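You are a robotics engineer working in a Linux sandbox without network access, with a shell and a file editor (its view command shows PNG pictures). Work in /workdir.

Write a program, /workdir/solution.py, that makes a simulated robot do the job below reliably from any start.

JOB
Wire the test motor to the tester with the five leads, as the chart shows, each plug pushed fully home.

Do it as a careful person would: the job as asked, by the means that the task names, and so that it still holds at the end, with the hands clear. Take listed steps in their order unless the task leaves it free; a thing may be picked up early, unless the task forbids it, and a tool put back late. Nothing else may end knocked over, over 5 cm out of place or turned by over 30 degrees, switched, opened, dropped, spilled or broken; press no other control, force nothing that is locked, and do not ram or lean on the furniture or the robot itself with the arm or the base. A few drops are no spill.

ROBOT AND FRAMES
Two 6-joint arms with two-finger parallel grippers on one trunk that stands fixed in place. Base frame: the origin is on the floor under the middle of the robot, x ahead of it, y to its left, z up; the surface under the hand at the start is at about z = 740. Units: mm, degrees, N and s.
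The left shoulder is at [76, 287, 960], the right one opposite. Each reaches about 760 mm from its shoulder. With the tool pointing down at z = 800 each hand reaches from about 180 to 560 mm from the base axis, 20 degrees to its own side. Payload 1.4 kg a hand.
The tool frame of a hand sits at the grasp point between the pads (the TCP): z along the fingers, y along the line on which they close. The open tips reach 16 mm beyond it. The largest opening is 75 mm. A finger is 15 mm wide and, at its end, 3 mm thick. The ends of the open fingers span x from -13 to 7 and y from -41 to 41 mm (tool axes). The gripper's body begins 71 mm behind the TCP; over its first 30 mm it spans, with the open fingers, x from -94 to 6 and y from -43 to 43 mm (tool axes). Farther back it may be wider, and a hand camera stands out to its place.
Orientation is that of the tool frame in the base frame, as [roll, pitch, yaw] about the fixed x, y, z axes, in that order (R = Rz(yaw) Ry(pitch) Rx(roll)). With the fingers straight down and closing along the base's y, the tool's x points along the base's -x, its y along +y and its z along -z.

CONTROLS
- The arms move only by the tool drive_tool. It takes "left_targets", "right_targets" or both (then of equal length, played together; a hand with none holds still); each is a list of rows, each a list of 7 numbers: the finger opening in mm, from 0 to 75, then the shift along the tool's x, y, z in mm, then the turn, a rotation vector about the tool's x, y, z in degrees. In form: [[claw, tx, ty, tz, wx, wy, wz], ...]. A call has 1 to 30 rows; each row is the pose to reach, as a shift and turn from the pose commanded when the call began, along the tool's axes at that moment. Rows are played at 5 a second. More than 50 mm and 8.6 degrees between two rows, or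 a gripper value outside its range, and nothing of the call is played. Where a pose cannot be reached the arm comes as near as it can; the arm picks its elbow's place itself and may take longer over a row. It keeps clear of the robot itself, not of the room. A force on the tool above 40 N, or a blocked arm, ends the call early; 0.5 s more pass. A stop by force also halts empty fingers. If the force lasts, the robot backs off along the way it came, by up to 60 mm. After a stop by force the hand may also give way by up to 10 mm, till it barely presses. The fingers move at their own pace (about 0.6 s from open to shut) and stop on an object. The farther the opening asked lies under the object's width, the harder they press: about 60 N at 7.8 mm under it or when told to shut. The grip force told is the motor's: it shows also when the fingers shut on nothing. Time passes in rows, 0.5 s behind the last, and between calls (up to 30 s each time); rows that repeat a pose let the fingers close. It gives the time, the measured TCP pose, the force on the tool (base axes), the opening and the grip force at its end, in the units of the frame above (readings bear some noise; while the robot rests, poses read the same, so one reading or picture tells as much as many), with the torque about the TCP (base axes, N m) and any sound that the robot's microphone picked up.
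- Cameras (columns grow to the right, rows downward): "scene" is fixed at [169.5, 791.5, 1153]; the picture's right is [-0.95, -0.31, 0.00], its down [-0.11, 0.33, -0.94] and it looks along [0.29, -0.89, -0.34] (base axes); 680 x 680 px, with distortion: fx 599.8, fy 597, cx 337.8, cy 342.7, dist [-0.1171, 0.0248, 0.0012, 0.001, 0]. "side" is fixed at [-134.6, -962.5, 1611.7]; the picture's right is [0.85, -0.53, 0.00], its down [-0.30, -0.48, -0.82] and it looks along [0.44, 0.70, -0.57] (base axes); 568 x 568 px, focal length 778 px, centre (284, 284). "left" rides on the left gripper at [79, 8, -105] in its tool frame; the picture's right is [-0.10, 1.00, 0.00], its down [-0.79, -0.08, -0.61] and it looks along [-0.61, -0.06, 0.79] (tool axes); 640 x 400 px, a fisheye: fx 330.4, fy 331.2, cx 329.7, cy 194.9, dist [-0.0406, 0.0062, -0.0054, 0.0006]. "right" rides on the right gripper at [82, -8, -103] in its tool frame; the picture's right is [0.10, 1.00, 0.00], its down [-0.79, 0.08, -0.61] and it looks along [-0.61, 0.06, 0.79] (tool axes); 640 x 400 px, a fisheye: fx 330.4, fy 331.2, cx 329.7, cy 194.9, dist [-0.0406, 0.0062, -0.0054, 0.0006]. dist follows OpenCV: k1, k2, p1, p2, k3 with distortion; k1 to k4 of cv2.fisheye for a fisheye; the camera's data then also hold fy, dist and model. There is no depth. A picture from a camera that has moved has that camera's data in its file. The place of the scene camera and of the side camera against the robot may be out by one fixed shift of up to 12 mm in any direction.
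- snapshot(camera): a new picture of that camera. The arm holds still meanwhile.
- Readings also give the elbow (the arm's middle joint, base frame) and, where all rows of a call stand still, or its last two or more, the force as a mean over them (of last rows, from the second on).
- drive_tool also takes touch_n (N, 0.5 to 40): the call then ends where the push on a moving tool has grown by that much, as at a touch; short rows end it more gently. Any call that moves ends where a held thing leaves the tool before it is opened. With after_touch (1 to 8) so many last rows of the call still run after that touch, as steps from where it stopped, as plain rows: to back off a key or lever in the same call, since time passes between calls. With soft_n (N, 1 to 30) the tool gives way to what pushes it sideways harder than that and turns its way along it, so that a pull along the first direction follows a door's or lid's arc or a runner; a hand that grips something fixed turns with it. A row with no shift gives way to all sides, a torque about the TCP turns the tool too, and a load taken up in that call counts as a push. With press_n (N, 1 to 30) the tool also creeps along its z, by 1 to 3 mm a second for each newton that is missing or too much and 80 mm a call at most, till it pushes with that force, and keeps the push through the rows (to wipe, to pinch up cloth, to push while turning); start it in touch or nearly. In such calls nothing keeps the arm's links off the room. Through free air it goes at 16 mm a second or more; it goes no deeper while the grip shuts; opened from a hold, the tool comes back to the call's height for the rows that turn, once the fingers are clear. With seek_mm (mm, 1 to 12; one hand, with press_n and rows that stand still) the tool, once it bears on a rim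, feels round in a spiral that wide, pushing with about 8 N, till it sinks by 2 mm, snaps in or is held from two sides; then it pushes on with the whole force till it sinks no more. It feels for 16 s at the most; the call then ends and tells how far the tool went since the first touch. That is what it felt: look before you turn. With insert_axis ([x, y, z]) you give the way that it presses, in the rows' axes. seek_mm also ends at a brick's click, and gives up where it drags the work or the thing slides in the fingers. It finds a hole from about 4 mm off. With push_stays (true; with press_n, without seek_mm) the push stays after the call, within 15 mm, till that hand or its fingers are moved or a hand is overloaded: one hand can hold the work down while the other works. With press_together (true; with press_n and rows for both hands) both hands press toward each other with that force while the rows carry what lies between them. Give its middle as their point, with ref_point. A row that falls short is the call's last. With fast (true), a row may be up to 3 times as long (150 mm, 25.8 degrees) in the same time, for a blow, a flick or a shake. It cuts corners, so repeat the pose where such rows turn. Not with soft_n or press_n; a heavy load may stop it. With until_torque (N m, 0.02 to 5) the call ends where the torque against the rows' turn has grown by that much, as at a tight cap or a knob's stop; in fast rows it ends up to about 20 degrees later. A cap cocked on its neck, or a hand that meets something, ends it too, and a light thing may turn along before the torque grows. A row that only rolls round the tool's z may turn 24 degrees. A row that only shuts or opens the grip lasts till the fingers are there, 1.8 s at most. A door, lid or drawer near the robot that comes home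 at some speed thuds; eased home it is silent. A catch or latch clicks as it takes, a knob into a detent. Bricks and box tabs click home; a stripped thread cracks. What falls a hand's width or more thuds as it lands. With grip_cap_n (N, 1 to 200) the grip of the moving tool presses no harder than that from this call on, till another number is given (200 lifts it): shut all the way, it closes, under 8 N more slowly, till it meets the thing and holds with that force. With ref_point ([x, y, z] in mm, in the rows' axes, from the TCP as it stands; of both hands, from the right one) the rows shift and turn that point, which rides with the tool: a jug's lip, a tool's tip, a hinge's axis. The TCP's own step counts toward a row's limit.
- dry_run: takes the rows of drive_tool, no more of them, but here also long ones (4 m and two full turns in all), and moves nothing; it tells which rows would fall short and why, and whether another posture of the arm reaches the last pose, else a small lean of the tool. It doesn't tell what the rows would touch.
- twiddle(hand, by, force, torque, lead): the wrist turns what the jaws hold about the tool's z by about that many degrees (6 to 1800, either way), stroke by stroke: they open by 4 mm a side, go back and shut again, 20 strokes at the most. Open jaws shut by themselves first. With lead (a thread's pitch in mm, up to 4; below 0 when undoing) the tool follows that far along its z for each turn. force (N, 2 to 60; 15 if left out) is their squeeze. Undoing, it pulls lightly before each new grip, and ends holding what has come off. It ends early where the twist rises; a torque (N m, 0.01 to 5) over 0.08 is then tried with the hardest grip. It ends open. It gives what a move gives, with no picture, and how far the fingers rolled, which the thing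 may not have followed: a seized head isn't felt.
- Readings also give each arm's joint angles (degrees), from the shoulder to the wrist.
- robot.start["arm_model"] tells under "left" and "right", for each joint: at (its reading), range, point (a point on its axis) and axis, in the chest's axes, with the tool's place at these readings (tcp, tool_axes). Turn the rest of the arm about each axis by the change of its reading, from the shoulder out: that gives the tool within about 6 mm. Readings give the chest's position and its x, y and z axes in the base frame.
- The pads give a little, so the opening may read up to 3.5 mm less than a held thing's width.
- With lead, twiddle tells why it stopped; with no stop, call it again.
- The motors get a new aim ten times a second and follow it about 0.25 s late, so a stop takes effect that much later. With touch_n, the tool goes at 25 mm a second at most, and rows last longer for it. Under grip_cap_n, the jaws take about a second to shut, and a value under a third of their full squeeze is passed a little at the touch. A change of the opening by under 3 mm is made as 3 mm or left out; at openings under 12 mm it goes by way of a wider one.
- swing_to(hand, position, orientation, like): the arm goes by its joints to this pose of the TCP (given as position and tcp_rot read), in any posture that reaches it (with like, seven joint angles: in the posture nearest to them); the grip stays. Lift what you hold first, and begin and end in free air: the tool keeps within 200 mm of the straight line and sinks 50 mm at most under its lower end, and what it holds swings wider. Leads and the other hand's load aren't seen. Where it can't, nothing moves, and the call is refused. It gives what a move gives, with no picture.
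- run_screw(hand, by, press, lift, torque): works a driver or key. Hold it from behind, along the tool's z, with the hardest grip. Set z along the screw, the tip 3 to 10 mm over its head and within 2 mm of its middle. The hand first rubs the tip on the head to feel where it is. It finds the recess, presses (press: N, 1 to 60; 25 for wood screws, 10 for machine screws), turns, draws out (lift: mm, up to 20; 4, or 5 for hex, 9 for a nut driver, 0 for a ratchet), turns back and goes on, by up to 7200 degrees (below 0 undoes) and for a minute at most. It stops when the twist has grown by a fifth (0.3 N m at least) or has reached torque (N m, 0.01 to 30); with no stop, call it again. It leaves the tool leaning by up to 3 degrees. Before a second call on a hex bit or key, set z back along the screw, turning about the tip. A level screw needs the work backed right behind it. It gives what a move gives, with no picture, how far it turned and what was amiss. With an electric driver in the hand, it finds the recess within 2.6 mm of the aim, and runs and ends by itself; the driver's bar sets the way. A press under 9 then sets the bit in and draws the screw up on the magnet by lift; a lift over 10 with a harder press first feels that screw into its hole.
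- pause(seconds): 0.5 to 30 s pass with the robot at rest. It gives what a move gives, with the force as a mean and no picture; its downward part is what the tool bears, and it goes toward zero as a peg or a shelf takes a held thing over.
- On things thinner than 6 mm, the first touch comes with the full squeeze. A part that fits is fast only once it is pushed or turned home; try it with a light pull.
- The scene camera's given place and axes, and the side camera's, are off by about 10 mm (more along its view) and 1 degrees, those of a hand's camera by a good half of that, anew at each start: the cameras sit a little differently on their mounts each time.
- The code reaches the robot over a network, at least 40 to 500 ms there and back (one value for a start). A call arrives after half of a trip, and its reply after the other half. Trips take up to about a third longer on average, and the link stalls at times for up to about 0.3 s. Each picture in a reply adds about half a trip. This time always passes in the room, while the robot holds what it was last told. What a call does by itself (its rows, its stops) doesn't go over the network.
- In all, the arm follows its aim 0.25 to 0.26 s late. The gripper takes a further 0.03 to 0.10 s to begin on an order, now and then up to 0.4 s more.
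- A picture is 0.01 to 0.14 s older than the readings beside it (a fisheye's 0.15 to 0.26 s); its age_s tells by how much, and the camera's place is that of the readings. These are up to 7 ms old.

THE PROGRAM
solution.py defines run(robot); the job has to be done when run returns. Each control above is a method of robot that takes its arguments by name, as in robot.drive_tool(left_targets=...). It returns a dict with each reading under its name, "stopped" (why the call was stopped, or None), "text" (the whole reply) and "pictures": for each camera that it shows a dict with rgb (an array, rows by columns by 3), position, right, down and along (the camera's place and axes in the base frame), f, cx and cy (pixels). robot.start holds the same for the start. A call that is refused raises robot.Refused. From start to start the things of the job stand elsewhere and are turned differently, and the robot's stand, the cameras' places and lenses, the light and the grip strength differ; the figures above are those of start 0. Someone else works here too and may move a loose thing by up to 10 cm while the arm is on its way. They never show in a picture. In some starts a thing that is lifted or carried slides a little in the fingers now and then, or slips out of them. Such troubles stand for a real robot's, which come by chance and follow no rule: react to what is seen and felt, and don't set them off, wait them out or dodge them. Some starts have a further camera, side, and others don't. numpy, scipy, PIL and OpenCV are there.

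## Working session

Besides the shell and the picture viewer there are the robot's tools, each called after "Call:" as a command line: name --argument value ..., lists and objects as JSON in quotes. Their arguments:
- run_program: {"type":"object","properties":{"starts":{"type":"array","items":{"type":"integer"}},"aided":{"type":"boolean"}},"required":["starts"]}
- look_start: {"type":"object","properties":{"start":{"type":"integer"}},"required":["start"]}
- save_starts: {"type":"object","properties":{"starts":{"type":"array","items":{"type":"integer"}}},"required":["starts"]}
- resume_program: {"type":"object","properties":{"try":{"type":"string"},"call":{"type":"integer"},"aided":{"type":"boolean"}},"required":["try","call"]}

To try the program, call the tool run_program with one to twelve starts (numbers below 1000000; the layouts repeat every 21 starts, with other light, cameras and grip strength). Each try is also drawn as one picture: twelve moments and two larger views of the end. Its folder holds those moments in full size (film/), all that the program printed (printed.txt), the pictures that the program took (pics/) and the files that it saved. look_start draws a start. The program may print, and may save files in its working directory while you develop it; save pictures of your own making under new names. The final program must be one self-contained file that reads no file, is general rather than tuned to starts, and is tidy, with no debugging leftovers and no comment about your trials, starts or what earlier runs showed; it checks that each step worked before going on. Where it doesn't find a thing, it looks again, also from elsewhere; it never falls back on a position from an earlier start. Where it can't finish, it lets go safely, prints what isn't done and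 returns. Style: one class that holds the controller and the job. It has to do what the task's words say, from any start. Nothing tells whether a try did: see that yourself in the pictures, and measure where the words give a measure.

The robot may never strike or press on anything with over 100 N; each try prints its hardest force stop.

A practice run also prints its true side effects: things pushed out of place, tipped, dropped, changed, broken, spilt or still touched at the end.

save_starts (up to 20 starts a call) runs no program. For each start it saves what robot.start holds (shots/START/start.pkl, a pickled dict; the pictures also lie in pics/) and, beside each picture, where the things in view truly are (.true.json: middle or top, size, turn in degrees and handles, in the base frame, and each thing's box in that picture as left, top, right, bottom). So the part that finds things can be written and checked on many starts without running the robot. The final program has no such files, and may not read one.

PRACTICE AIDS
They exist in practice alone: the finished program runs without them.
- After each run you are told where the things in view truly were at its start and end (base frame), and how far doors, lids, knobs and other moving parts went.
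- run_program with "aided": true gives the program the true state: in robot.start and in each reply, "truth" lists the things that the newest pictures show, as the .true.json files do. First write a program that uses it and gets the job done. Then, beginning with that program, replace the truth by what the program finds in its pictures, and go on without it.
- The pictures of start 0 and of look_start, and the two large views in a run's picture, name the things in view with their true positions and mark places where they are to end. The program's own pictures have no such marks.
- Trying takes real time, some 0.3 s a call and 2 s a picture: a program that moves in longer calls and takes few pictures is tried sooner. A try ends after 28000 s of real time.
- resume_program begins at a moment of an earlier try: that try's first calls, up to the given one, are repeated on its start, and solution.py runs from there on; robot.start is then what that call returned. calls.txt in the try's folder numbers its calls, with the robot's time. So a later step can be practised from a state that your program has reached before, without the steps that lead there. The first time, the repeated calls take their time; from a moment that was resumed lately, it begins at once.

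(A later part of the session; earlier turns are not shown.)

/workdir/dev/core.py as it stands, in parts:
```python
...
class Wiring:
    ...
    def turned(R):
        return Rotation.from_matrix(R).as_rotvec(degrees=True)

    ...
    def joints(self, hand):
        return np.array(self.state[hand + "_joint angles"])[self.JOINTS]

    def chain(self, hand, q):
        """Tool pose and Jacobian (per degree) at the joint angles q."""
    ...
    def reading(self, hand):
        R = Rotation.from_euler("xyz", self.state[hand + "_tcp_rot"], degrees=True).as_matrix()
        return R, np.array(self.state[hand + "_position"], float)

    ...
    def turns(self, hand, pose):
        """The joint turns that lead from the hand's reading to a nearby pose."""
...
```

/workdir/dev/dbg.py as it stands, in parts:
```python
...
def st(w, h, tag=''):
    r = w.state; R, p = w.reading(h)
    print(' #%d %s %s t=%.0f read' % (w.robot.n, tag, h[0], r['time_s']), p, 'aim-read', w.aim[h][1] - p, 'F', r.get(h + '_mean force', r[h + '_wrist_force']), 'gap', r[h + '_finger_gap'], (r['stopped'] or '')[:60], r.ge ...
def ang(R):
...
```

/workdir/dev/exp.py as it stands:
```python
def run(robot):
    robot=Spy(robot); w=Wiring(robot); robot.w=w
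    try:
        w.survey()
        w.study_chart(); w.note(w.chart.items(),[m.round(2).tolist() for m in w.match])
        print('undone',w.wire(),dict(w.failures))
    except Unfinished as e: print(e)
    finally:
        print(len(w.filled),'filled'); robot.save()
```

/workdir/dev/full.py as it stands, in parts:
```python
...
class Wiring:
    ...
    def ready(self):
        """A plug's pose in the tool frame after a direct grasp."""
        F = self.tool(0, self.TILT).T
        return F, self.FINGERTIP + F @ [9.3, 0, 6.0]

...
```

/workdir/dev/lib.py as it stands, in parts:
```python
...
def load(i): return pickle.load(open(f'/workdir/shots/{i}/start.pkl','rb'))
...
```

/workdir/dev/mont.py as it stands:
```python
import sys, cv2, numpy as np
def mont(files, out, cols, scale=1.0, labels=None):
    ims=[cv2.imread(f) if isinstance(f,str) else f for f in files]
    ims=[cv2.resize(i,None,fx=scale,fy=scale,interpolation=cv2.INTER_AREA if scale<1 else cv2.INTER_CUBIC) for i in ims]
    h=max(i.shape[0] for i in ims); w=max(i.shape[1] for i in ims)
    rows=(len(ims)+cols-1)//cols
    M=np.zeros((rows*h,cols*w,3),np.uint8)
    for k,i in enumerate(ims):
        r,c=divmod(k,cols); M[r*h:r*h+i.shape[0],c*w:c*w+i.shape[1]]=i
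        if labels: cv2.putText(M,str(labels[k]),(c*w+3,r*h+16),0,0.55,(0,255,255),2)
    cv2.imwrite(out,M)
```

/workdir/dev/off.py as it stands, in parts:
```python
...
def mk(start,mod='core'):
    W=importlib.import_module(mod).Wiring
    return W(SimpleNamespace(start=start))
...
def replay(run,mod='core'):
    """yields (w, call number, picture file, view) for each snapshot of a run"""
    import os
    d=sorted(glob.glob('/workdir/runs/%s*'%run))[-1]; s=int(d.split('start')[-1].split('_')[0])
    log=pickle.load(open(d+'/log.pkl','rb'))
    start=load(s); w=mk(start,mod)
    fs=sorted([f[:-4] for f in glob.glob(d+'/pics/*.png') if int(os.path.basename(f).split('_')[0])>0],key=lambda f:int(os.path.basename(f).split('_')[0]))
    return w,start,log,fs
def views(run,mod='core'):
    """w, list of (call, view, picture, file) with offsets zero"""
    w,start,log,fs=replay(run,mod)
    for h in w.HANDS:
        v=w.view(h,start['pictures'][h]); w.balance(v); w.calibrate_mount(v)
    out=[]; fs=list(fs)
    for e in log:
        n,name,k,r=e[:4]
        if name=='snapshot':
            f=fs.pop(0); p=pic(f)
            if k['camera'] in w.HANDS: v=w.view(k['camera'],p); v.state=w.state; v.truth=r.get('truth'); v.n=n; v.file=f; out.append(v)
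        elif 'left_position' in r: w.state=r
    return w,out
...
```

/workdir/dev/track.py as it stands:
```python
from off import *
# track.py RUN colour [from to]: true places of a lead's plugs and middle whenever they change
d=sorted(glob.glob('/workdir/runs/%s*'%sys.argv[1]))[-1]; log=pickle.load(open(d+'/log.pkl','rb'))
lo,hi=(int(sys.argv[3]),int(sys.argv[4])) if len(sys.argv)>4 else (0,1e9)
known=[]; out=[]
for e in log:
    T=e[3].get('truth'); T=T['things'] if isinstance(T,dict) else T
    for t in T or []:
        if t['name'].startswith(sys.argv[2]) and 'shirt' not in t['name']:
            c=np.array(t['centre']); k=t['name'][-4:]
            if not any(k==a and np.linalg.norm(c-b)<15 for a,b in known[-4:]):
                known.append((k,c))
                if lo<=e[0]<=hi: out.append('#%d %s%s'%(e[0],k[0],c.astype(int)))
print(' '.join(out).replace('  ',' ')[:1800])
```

```bash
cd /workdir
cat > dev/brief.sh <<'EOF'
#!/bin/bash
# brief.sh RUN [from to [pattern]]
f=$(ls -d /workdir/runs/$1* | tail -1)/notes.txt
awk -v a=${2:-0} -v b=${3:-99999} '{n=substr($1,2)+0} n>=a&&n<=b' $f | grep -E "${4:-PLAN|RAKE|STOP|seat|travel|REFUS|survey}" | grep -v "the arm was blocked" | sed 's/ (right hand)//; s/ (left hand)//; s/the force on the tool passed its limit/force/; s/\.0\b//g' | cut -c1-${W:-130}
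EOF
chmod +x dev/brief.sh; dev/brief.sh 025_start14
```

```text
#20 survey [10 10 10 10 10 10 10 9 9 8] [0.1 0.2 0.1 0.3 0.3 0.2 1.3 0.3 0.3 0.2] (([541.8 31.8]) (-0.5)) (([ 538.9 -240.2]) (-0.6
#32 PLAN blue (motor 0) right {0 38 0 0 -7.4 23 28.1 1.2} None
#57 seat (motor 0) 9 0.75 -0.6 (527 -150 785 y-1 p-0.1) T(519 -147 785 t90)
#61 PLAN blue (tester 1) right {12 38 0 0 -7.4 26.1 21.6 3} None
#82 STOP right row 4: force at 43 N 
#86 seat (tester 1) 9 0.70 10.9 (518 77 785 y-0 p-0.3) T(510 80 784 t92)
#96 seat (tester 1) 9 0.73 9.5 (520 77 785 y-0 p0) T(512 80 784 t92)
#106 seat (tester 1) 9 0.71 1.3 (528 77 785 y-1 p0.2) T(519 80 785 t90)
#110 PLAN red (tester 3) right {0 38 0 0 -7.4 23 27.9 4.8} None
#114 PLAN red (tester 3) left {-12 38 0 0 -7.4 26.1 28.5 6.2} None
#114 travel right 30 room -2 need 8 200 35
#119 PLAN red (tester 3) right {0 38 0 0 -7.4 23 28.5 4.4} None
#124 PLAN red (tester 3) left {-12 38 0 0 -7.4 26.1 28.5 6.2} None
#133 PLAN red (tester 3) right {0 38 0 0 -7.4 23 28 3.6} None
#137 PLAN red (tester 3) left {-12 38 0 0 -7.4 26.1 28.5 5.8} None
#142 PLAN red (tester 3) right {0 38 0 0 -7.4 23 28.5 3.2} None
#147 PLAN red (tester 3) left {-12 38 0 0 -7.4 26.1 28.5 5.8} None
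#156 PLAN red (tester 3) left {0 -10 0 0 0 23 35.4 2.9} (([328.9 289.8 746.5]) (95.85392601506305))
#178 PLAN brown (motor 1) right {180 15 -24 -5 0 23 7.6 18.8} (([ 448.9 -331.6 746.5]) (-82.06301428919798))
#197 PLAN brown (motor 1) right {0 38 0 0 -7.4 23 28.2 1.2} None
#222 seat (motor 1) 8 0.74 -1.4 (528 -195 785 y-0 p-0) T(519 -192 785 t90)
#226 PLAN brown (tester 0) left {180 15 0 0 0 23 35.4 1.2} (([448.9 235.1 746.5]) (110.18740846722389))
#244 PLAN green (tester 2) left {-24 38 -10 0 -7.4 30 6.1 20.9} None
#259 PLAN green (tester 2) left {-24 38 -10 0 -7.4 30 4.6 23} None
#271 STOP left row 11: force at 40 N 
#274 PLAN green (tester 2) left {155 -30 12 5 0 30.4 1.8 29.3} (([448.9 6.9 746.5]) (88.15569261451772))
#286 STOP left row 14: force at 40 N 
#290 STOP left row 8: force at 45 N 
#297 PLAN brown (tester 0) left {-12 38 0 0 -7.4 26.1 25.3 5} None
#301 PLAN brown (tester 0) left {-24 38 0 0 -7.4 30 28.5 7.4} None
#327 seat (tester 0) 8 0.74 1.2 (528 122 785 y-1 p-0) T(519 125 785 t90)
#331 PLAN green (motor 4) right {0 38 0 0 -7.4 23 13.8 1.2} None
#356 seat (motor 4) 7 0.74 -1.1 (526 -330 785 y-0 p-0.2) T(519 -327 785 t90)
#360 PLAN yellow (tester 4) right {0 38 0 0 -7.4 23 28.3 1.2} None
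#379 STOP right row 7: force at 40 N 
#383 seat (tester 4) 7 0.76 9.1 (519 -57 785 y-1 p0.1) T(510 -54 784 t91)
#393 seat (tester 4) 7 0.75 1.5 (527 -58 785 y-1 p0.1) T(519 -55 785 t91)
#397 PLAN yellow (motor 2) right {0 38 0 0 -7.4 23 28.7 1.2} None
#422 seat (motor 2) 6 0.76 0.1 (526 -240 785 y-1 p-0.1) T(519 -237 785 t90)
#426 PLAN red (motor 3) right {0 38 0 0 -7.4 23 28 5.2} None
#453 seat (motor 3) 5 0.75 0 (525 -285 785 y-0 p-0.1) T(519 -282 785 t90)
#457 PLAN red (tester 3) right {0 38 0 0 -7.4 23 27.9 4.8} None
#481 STOP right row 7: force at 40 N 
#485 seat (tester 3) 6 0.74 9.8 (519 -13 785 y-0 p-0) T(510 -10 784 t92)
#495 seat (tester 3) 6 0.75 6 (522 -13 785 y-0 p-0) T(514 -10 785 t91)
#505 seat (tester 3) 6 0.75 0.8 (528 -13 785 y-1 p-0.1) T(519 -10 785 t90)
#509 PLAN green (tester 2) right {-24 38 -10 0 -7.4 30 4.2 23.6} None
#513 PLAN green (tester 2) left {130 -30 0 0 -8 45.7 1.6 31} (([448.9 154.9 746.5]) (90.5417162947476))
#522 PLAN green (tester 2) right {-24 38 -10 0 -7.4 30 2.6 23.2} None
#526 PLAN green (tester 2) left {130 -30 24 5 0 45.7 3.3 45.2} (([448.9 176.7 746.5]) (96.9483326347403))
#536 STOP left row 13: force at 41 N 
#539 PLAN green (tester 2) left {180 -10 24 5 0 23 0.6 29.3} (([448.9 163.1 746.5]) (83.94366841587768))
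#544 STOP left row 11: force at 40 N 
#548 STOP left row 6: force at 40 N 
#550 seat (motor 4) 5 0.74 -1.1 (526 -330 785 y-0 p-0.1) T(519 -327 785 t90)
#552 seat (motor 3) 5 0.75 -0 (526 -285 785 y-1 p-0.1) T(519 -282 785 t90)
#554 seat (motor 2) 5 0.76 -0.4 (526 -240 785 y-0 p-0.3) T(519 -237 785 t90)
#556 seat (motor 1) 5 0.73 -0.2 (527 -195 785 y-0 p-0.2) T(519 -192 785 t90)
#558 seat (motor 0) 5 0.73 -0.8 (528 -150 785 y-1 p-0.2) T(519 -147 785 t90)
#560 seat (tester 4) 5 0.76 1.2 (527 -58 785 y-1 p-0) T(519 -55 785 t90)
#562 seat (tester 3) 5 0.75 0.8 (528 -13 785 y-0 p-0.1) T(519 -10 785 t90)
#563 STOP right None [row 1 (row 1: the arm would meet the other arm; short by 28 mm and 0 degrees)]
#564 seat (tester 1) 5 0.40 6.2 (523 79 785 y0 p0.1) T(511 83 788 t82)
#568 seat (tester 0) 7 0.74 1.6 (528 122 785 y-0 p-0) T(519 125 785 t90)
```

```bash
cd /workdir; W=120 dev/brief.sh 025_start2 0 760 "PLAN|RAKE|STOP|travel|REFUS|over|raked" | awk '{k=$2$3$4$5$6$7$8$9; if(k!=p)print; p=k}'; dev/brief.sh 025_start14 110 130 "PLAN|spot"; dev/brief.sh 025_start14 360 393 "held|sight|press|seat" | sed 's/bias \[[^]]*\]//'
```

```text
#40 PLAN blue (motor 0) right {0 15 -24 0 0 23 10.3 12} (([ 269.4 -500.1 746.5]) (-86.92222100467643))
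#59 PLAN red (motor 3) right {155 -30 0 0 -8 30.4 4 19.1} (([ 289.4 -328.6 746.5]) (-115.12429459063628))
#67 travel right 18 room -7 need 1 200 35
#78 RAKE blue left [182.5 34.9 761.7]
#86 RAKE blue left [184.4 34.5 761.8]
#94 RAKE blue left [184.3 34.1 761.8]
#114 PLAN brown (motor 1) right {12 38 10 0 -7.4 26.1 12.1 8.8} None
#143 PLAN green (tester 2) right {0 38 0 0 -7.4 23 28.2 4.4} None
#186 PLAN green (motor 4) right {0 38 0 0 -7.4 23 18.5 1.2} None
#217 PLAN yellow (tester 4) right {0 38 0 0 -7.4 23 28.5 1.2} None
#282 PLAN red (motor 3) right {180 -10 0 0 0 23 26.4 5.2} (([ 309.4 -368. 746.5]) (-117.82118875327274))
#299 PLAN red (motor 3) right {24 38 0 0 -7.4 30 28.4 10.6} None
#324 PLAN brown (tester 0) right {0 38 0 0 -7.4 23 28.3 2.4} None
#372 PLAN brown (tester 0) left {0 15 0 0 8 23 35.6 1.6} (([329.4 253.4 746.5]) (90.7321453378307))
#377 PLAN brown (tester 0) left {180 38 0 0 0 23 28.5 2.8} (([329.4 230.9 746.5]) (90.69134745448999))
#423 PLAN red (tester 3) right {0 38 0 0 -7.4 23 16.7 8} None
#465 PLAN blue (motor 0) right {0 38 0 0 -7.4 23 27.4 1.2} None
#502 PLAN brown (tester 0) right {0 38 0 0 -7.4 23 28.4 3.2} None
#597 PLAN blue (tester 1) left {-50 -30 -12 -5 0 45.7 0.5 38.1} (([269.4 123. 746.5]) (53.6432927077325))
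#630 PLAN brown (tester 0) right {0 38 0 0 -7.4 23 28.1 7.2} None
#697 PLAN brown (tester 0) left {0 38 0 -5 0 23 13.5 7} (([349.4 58. 746.5]) (-3.2681506241378675))
#729 PLAN brown (tester 0) left {-24 38 0 0 -7.4 30 15.2 7.8} None
#110 PLAN red (tester 3) right {0 38 0 0 -7.4 23 27.9 4.8} None
#114 spot 0.62 0.68 42 (296 304 752 y95 p1.1) T(286 294 746 t90)
#114 PLAN red (tester 3) left {-12 38 0 0 -7.4 26.1 28.5 6.2} None
#119 spot 0.73 0.77 57 (295 289 747 y96 p0.8) T(286 293 746 t90)
#119 PLAN red (tester 3) right {0 38 0 0 -7.4 23 28.5 4.4} None
#124 spot 0.68 0.74 53 (298 303 752 y95 p1.1) T(286 293 746 t90)
#124 PLAN red (tester 3) left {-12 38 0 0 -7.4 26.1 28.5 6.2} None
#129 spot 0.72 0.71 54 (296 290 747 y96 p0.7) T(286 293 746 t90)
#369 held 0.71 0.75 [2.1 0.6 4.2] [-0.1 0.3]
#372 sight 6 False tip [-23.8 5.2 9.1]  (488 -53 794 y0 p0.6) T(476 -51 794 t92)
#374 sight 7 True tip [-1.9 -0.9 -0.4]  (510 -59 785 y-0 p0.2) T(497 -56 786 t91)
#376 sight 7 True tip [-5.3 -0. 0.8]  (507 -58 786 y-1 p0) T(495 -55 787 t91)
#377 press (6 3.5) tip [ 6. 0.2 -0.4] 
#378 press (12 8) tip [14.3 -0.6 0.2] 
#379 press ((20.302623610555994) 24) tip [10.6 -0.1 -0.9] 
#383 seat (tester 4) 7 0.76 9.1 (519 -57 785 y-1 p0.1) T(510 -54 784 t91)
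#389 press ((12.892087617563892) 24) tip [16.6 0.3 1.7] SNAP
#393 seat (tester 4) 7 0.75 1.5 (527 -58 785 y-1 p0.1) T(519 -55 785 t91)
```

```bash
cd /workdir/dev; cat > pushes.py <<'EOF'
from off import *
import re
np.set_printoptions(precision=0,suppress=True)
for run in sys.argv[1:]:
    d=sorted(glob.glob('/workdir/runs/%s*'%run))[-1]; log={e[0]:e for e in pickle.load(open(d+'/log.pkl','rb'))}
    line=''
    for l in open(d+'/notes.txt'):
        t=l.split(); n=int(t[0][1:])
        if t[1]=='PLAN': colour,key,hand=t[2],t[3][1]+t[4][0],t[5]
        if t[1]=='press' and ' 3.5)' not in l:
            r=log[n][3]; T=r['truth']; T=T['things'] if isinstance(T,dict) else T
            x=min([q for q in T if q['name']==colour+' plug'],key=lambda q:np.linalg.norm(np.subtract(q['centre'],r[hand+'_position'])))
            tip=re.search(r'tip \[ ?([-\d.]+)',l).group(1); st=r['stopped'] or ''
            line+=' | %s T%d/%d F%s %s%s'%(tip,x['centre'][0],x['tilt'],np.array(r.get(hand+'_mean force',r[hand+'_wrist_force'])),'SNAP'*('SNAP' in l),' 40N@'+st.split()[3] if 'limit' in st else '')
        if t[1]=='seat' and line: print(run[-2:],n,hand[0],key,re.sub(' +',' ',line)[:170]); line=''
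EOF
python3 pushes.py 025_start14 025_start2
```

```text
14 57 r m0  | 14. T513/89 F[-10. -1. 0.] | 17.3 T519/89 F[-26. -1. -2.] SNAP
14 86 r t1  | 17. T512/89 F[-13. -4. 0.] | 12.1 T510/87 F[-1. -0. -2.] 40N@4
14 96 r t1  | 8.9 T512/91 F[-24. -2. -0.] 
14 106 r t1  | 16.3 T519/89 F[-23. 1. -1.] SNAP
14 222 r m1  | 13.7 T513/91 F[-9. -1. -0.] | 17.1 T519/88 F[-25. -1. -2.] SNAP
14 327 l t0  | 12.4 T514/90 F[-11. 2. -0.] | 15.1 T519/88 F[-24. 1. -3.] SNAP
14 356 r m4  | 14.3 T514/90 F[-11. -0. 1.] | 17.2 T519/90 F[-26. -0. -1.] SNAP
14 383 r t4  | 14.3 T512/91 F[-13. -3. -1.] | 10.6 T510/90 F[-35. -6. -3.] 40N@7
14 393 r t4  | 16.6 T519/91 F[-22. -1. -4.] SNAP
14 422 r m2  | 13.5 T513/91 F[-8. 0. -0.] | 17.3 T519/88 F[-22. 0. -5.] SNAP
14 453 r m3  | 15.2 T513/91 F[-8. 0. -2.] | 18.7 T519/88 F[-23. -0. -5.] SNAP
14 485 r t3  | 4.2 T501/89 F[-11. -1. 1.] | 14.8 T512/90 F[-14. -4. -0.] | 11.2 T510/89 F[-35. -6. -1.] 40N@7
14 495 r t3  | 11.1 T514/91 F[-22. -1. -3.] 
14 505 r t3  | 17. T519/89 F[-28. -2. -0.] SNAP
t2 139 r m1  | 14.2 T413/90 F[-9. 0. -1.] | 17.1 T419/87 F[-22. -1. -7.] SNAP
t2 172 r t2  | 14.5 T413/90 F[-9. -1. -0.] | 19.6 T413/90 F[-32. -6. -1.] 
t2 182 r t2  | 17.1 T419/88 F[-23. -1. -2.] SNAP
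t2 213 r m4  | 14.2 T413/90 F[-7. 0. -2.] | 18.2 T419/87 F[-24. -1. -5.] SNAP
t2 268 r t4  | 11.8 T410/90 F[-11. -2. -1.] | 16.8 T410/90 F[-34. -6. -1.] 
t2 278 r t4  | 16.5 T419/88 F[-20. -0. -6.] SNAP
t2 320 r m3  | 14.3 T413/91 F[-10. -0. -0.] | 17.6 T419/87 F[-26. -1. -2.] SNAP
t2 451 r t3  | 13.4 T409/90 F[-13. -2. 0.] | 18.2 T409/91 F[-35. -4. -2.] 
t2 461 r t3  | 16.5 T419/89 F[-21. -1. -4.] SNAP
t2 488 r m0  | 13.9 T409/89 F[-5. 0. -5.] | 16.3 T414/88 F[-24. -1. -3.] 
t2 498 r m0  | 16.9 T419/88 F[-27. -2. 2.] SNAP
t2 685 r t0  | 8.4 T401/90 F[-11. -2. 1.] | 10.1 T401/90 F[-11. -2. 2.] | 8.8 T401/90 F[-10. -2. 1.] | 11.3 T401/91 F[-10. -2. 2.] | 7. T401/90 F[-12. -2. 3.] | 10.4 T401/91 F[-11. -
t2 756 l t0  | 13.8 T413/89 F[-9. 1. -0.] | 17.8 T419/89 F[-25. 1. -3.] SNAP
```

```bash
cd /workdir/dev; cat > t21.py <<'EOF'
from off import *
np.set_printoptions(precision=2,suppress=True)
X=[];Y=[]
for run in sys.argv[1:]:
    d=sorted(glob.glob('/workdir/runs/%s*'%run))[-1]; log={e[0]:e for e in pickle.load(open(d+'/log.pkl','rb'))}
    w=mk(load(int(d.split('start')[-1])),'full'); x=[];y=[]
    for l in open(d+'/notes.txt'):
        t=l.split(); n=int(t[0][1:])
        if t[1]=='PLAN': key,hand=t[3][1]+t[4][0],t[5]
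        if t[1]=='press':
            r=log[n][3]
            if r['stopped']: continue
            w.state=r; e=w.turns(hand,log[n+1][4][hand]); J=w.chain(hand,w.joints(hand))[1]
            F=-np.array(r[hand+'_wrist_force']); M=-np.array(r[hand+'_torque'])*1000
            tau=(np.degrees(J[:3]).T@F+J[3:].T@M)/1000
            x.append(e); y.append(tau)
            if n in (378,355,171,172,267,268,138,139): print(n,hand,key,'e',e,'tau',tau,'F',F,'M',M/1000)
    x=np.array(x); y=np.array(y)
    for j in range(6):
        ok=np.abs(y[:,j])>0.1*np.abs(y[:,j]).max()
        A=np.c_[y[ok,j],np.sign(y[ok,j])]; c=np.linalg.lstsq(A,x[ok,j],rcond=None)[0]
        print(run,'J%d K=%.1f fric=%.2f rms=%.2f n=%d max tau %.1f'%(j+1,57.3/c[0],c[1],np.std(A@c-x[ok,j]),ok.sum(),np.abs(y[:,j]).max()))
EOF
python3 t21.py 025_start14 025_start2
```

```text
378 right t4 e [-1.5 -0.3 -2.4 -7.7  3.1 -0.3] tau [-2.3 -1.3 -3.5 -1.7  0.6  0. ] F [13.2  2.7  0.7] M [-0.5  1.  -0.3]
025_start14 J1 K=90.3 fric=0.22 rms=0.15 n=16 max tau 3.2
025_start14 J2 K=127.2 fric=-0.52 rms=0.17 n=18 max tau 2.4
025_start14 J3 K=90.7 fric=0.42 rms=0.29 n=20 max tau 4.5
025_start14 J4 K=13.1 fric=-0.05 rms=0.79 n=20 max tau 2.5
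025_start14 J5 K=9.9 fric=-0.35 rms=0.33 n=16 max tau 0.8
025_start14 J6 K=27.5 fric=-0.16 rms=0.08 n=14 max tau 0.2
025_start2 J1 K=77.3 fric=0.18 rms=0.23 n=32 max tau 8.3
025_start2 J2 K=89.0 fric=-0.94 rms=0.29 n=36 max tau 3.2
025_start2 J3 K=76.0 fric=0.08 rms=0.27 n=41 max tau 10.2
025_start2 J4 K=10.8 fric=-1.87 rms=0.93 n=42 max tau 4.6
025_start2 J5 K=8.7 fric=-0.95 rms=0.76 n=35 max tau 2.5
025_start2 J6 K=14.6 fric=-0.40 rms=0.29 n=21 max tau 0.4
```

```bash
cd /workdir/dev; cat > t22.py <<'EOF'
from off import *
import re
np.set_printoptions(precision=1,suppress=True)
for run in sys.argv[1:]:
    d=sorted(glob.glob('/workdir/runs/%s*'%run))[-1]; log={e[0]:e for e in pickle.load(open(d+'/log.pkl','rb'))}
    w=mk(load(int(d.split('start')[-1])),'full')
    for l in open(d+'/notes.txt'):
        t=l.split(); n=int(t[0][1:])
        if t[1]=='PLAN': colour,key,hand=t[2],t[3][1]+t[4][0],t[5]
        if t[1]=='sight': n0=n; R0=None
        if t[1]=='press' and '(12 8)' in l and float(re.search(r'tip \[ ?([-\d.]+)',l).group(1))>11.5:
            r=log[n][3]; w.state=log[n0-1][3]; R0,p0=w.reading(hand); w.state=r; R,p=w.reading(hand); e=w.turns(hand,log[n+1][4][hand])
            T=r['truth']; T=T['things'] if isinstance(T,dict) else T
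            x=min([q for q in T if q['name']==colour+' plug'],key=lambda q:np.linalg.norm(np.subtract(q['centre'],r[hand+'_position'])))
            F=-np.array(r[hand+'_mean force']); M=-np.array(r[hand+'_torque'])*1000; F0=np.array(log[n0-1][3][hand+'_wrist_force'])
            lever=R@(w.ready()[1]+31*w.ready()[0][:,0]); Mt=M-np.cross(lever,F)
            print(run[-2:],n,hand[0],key,'T%d'%(x['centre'][0]%100),'F',F,'Mtip',Mt/100,'rot',w.turned(R@R0.T),'dp',p-p0,'q',w.joints(hand).astype(int))
EOF
python3 t22.py 025_start14 025_start2 | sed 's/  */ /g'
```

```text
14 52 r m0 T13 F [10.3 0.8 -0.4] Mtip [-0.2 0.8 -0.2] rot [ 0.1 -0.3 0.2] dp [17.4 0.4 2.2] q [ 22 33 110 0 103 15]
14 81 r t1 T12 F [12.9 3.9 -0.1] Mtip [-6.7 9.4 -2.6] rot [ 0.3 -0.4 -0.2] dp [18.9 -0.5 0. ] q [ 44 65 50 36 116 36]
14 217 r m1 T13 F [9. 0.5 0.4] Mtip [ 0.1 0.1 -0.3] rot [ 0.1 -0.5 0.2] dp [17.5 -0.2 0.6] q [ 16 31 115 -4 100 11]
14 322 l t0 T14 F [10.9 -1.6 0.3] Mtip [-0. 1.5 0.9] rot [-0.1 0.2 -0.3] dp [13.6 -0.1 0.8] q [ 24 37 103 6 104 23]
14 351 r m4 T14 F [11.2 0.1 -1.1] Mtip [0.1 0.9 0.1] rot [-0.2 -0.3 -0.3] dp [17.6 0.8 1.3] q [ -3 30 117 -4 88 -5]
14 378 r t4 T12 F [13.2 3.4 0.9] Mtip [-5.4 12.2 -4.5] rot [ 0.4 -0.3 0.2] dp [19.5 -0.5 -1.1] q [ 32 44 91 12 109 24]
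14 417 r m2 T13 F [ 8.1 -0. 0.4] Mtip [ 0.2 -0.5 0.4] rot [ 0.1 -0.7 0.2] dp [16.1 -0.3 1.3] q [ 9 29 120 -8 95 4]
14 448 r m3 T13 F [ 7.9 -0.3 1.9] Mtip [0.3 0.4 0.6] rot [ 0.3 -1.1 0.5] dp [16.8 -0.9 -0.5] q [ 2 29 120 -8 91 0]
14 480 r t3 T12 F [13.6 3.6 0.3] Mtip [-5.2 11.5 -4.2] rot [ 0.2 -0.7 -0.3] dp [17.9 0.2 0.9] q [ 37 49 81 18 112 29]
t2 134 r m1 T13 F [ 9.1 -0. 0.8] Mtip [0. 0.5 0.4] rot [ 0.2 -0.3 -0.2] dp [16.3 0. 0.5] q [ 12 14 141 -11 98 9]
t2 165 r t2 T13 F [9. 1.2 0. ] Mtip [-1.6 2.6 -0.8] rot [ 0.1 0. -0.4] dp [17.6 2. -0.3] q [ 45 35 106 10 117 38]
t2 208 r m4 T13 F [ 6.7 -0. 2.1] Mtip [-0.3 -0.2 -0.2] rot [-0.2 -0.7 -0.7] dp [17. -0.5 0.7] q [-14 16 140 -11 82 -12]
t2 261 r t4 T10 F [11. 1.8 1.4] Mtip [-2.6 8.4 -2.5] rot [ 0.5 -0.2 -0. ] dp [14.9 1. -1.1] q [ 34 25 123 0 111 29]
t2 315 r m3 T13 F [10. 0.2 0.2] Mtip [-0.2 0.8 0.1] rot [-0.3 -0.9 0.2] dp [17.6 1.1 0. ] q [ -5 15 143 -14 88 -5]
t2 444 r t3 T9 F [13. 2.2 -0.4] Mtip [-3.1 8.6 0.5] rot [ 0.3 -0.1 -0.3] dp [15.3 0.8 -0.9] q [ 40 30 116 3 114 33]
t2 483 r m0 T9 F [ 5. -0.2 4.9] Mtip [0.1 0.5 0.2] rot [0.5 0. 0.5] dp [15.8 0.5 0.5] q [ 20 16 139 -9 102 15]
t2 655 r t0 T1 F [10.9 2.6 -1.4] Mtip [-0.4 -0. -0.6] rot [-0.8 -0.5 -0.3] dp [15.6 0.3 3.6] q [ 53 48 81 26 122 46]
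t2 662 r t0 T1 F [10.8 2.3 -1.5] Mtip [-0.2 0.4 -0.5] rot [-0.4 -0.4 -0.1] dp [15.2 0.5 3.7] q [ 53 47 82 25 122 46]
t2 667 r t0 T1 F [10. 1.8 -0.6] Mtip [ 0.1 0.6 -0.5] rot [-0.4 -0.3 -0.3] dp [15.2 -0.1 3.1] q [ 53 47 82 25 122 46]
t2 678 r t0 T1 F [ 9.5 1.2 -0.8] Mtip [-0. 0.4 0.2] rot [-0.1 -0.6 0.1] dp [17. 2.9 5. ] q [ 53 48 81 26 122 46]
t2 751 l t0 T13 F [ 9.1 -1.2 0. ] Mtip [0.2 0.5 0.3] rot [0.1 0.1 0.1] dp [15.3 0.4 0.8] q [ 39 26 122 0 113 30]
```

```bash
cd /workdir && ls dev && wc -l dev/core.py dev/p_chart.py dev/p_plan.py dev/p_job.py dev/dbg.py dev/exp.py
```

```text
an1.py
an2.py
an3.py
an4.py
an5.py
an6.py
an7.py
ba0.pkl
ba0.py
ba13.pkl
ba2.pkl
base.py
brief.sh
build.sh
core.py
dbg.py
e_push.py
exp.py
fing.py
full.py
layouts.pkl
lib.py
mont.py
off.py
p_chart.py
p_job.py
p_plan.py
panels.pkl
plot.py
pushes.py
rerun.py
show.py
t10.py
t11.py
t12.py
t13.py
t14.py
t15.py
t16.py
t17.py
t18.py
t19.py
t2.py
t20.py
t21.py
t22.py
t3.py
t4.py
t5.py
t6.py
t7.py
t8.py
t9.py
t_plan.py
track.py
zoom.py
  647 dev/core.py
   57 dev/p_chart.py
  161 dev/p_plan.py
  480 dev/p_job.py
   55 dev/dbg.py
    9 dev/exp.py
 1409 total
```

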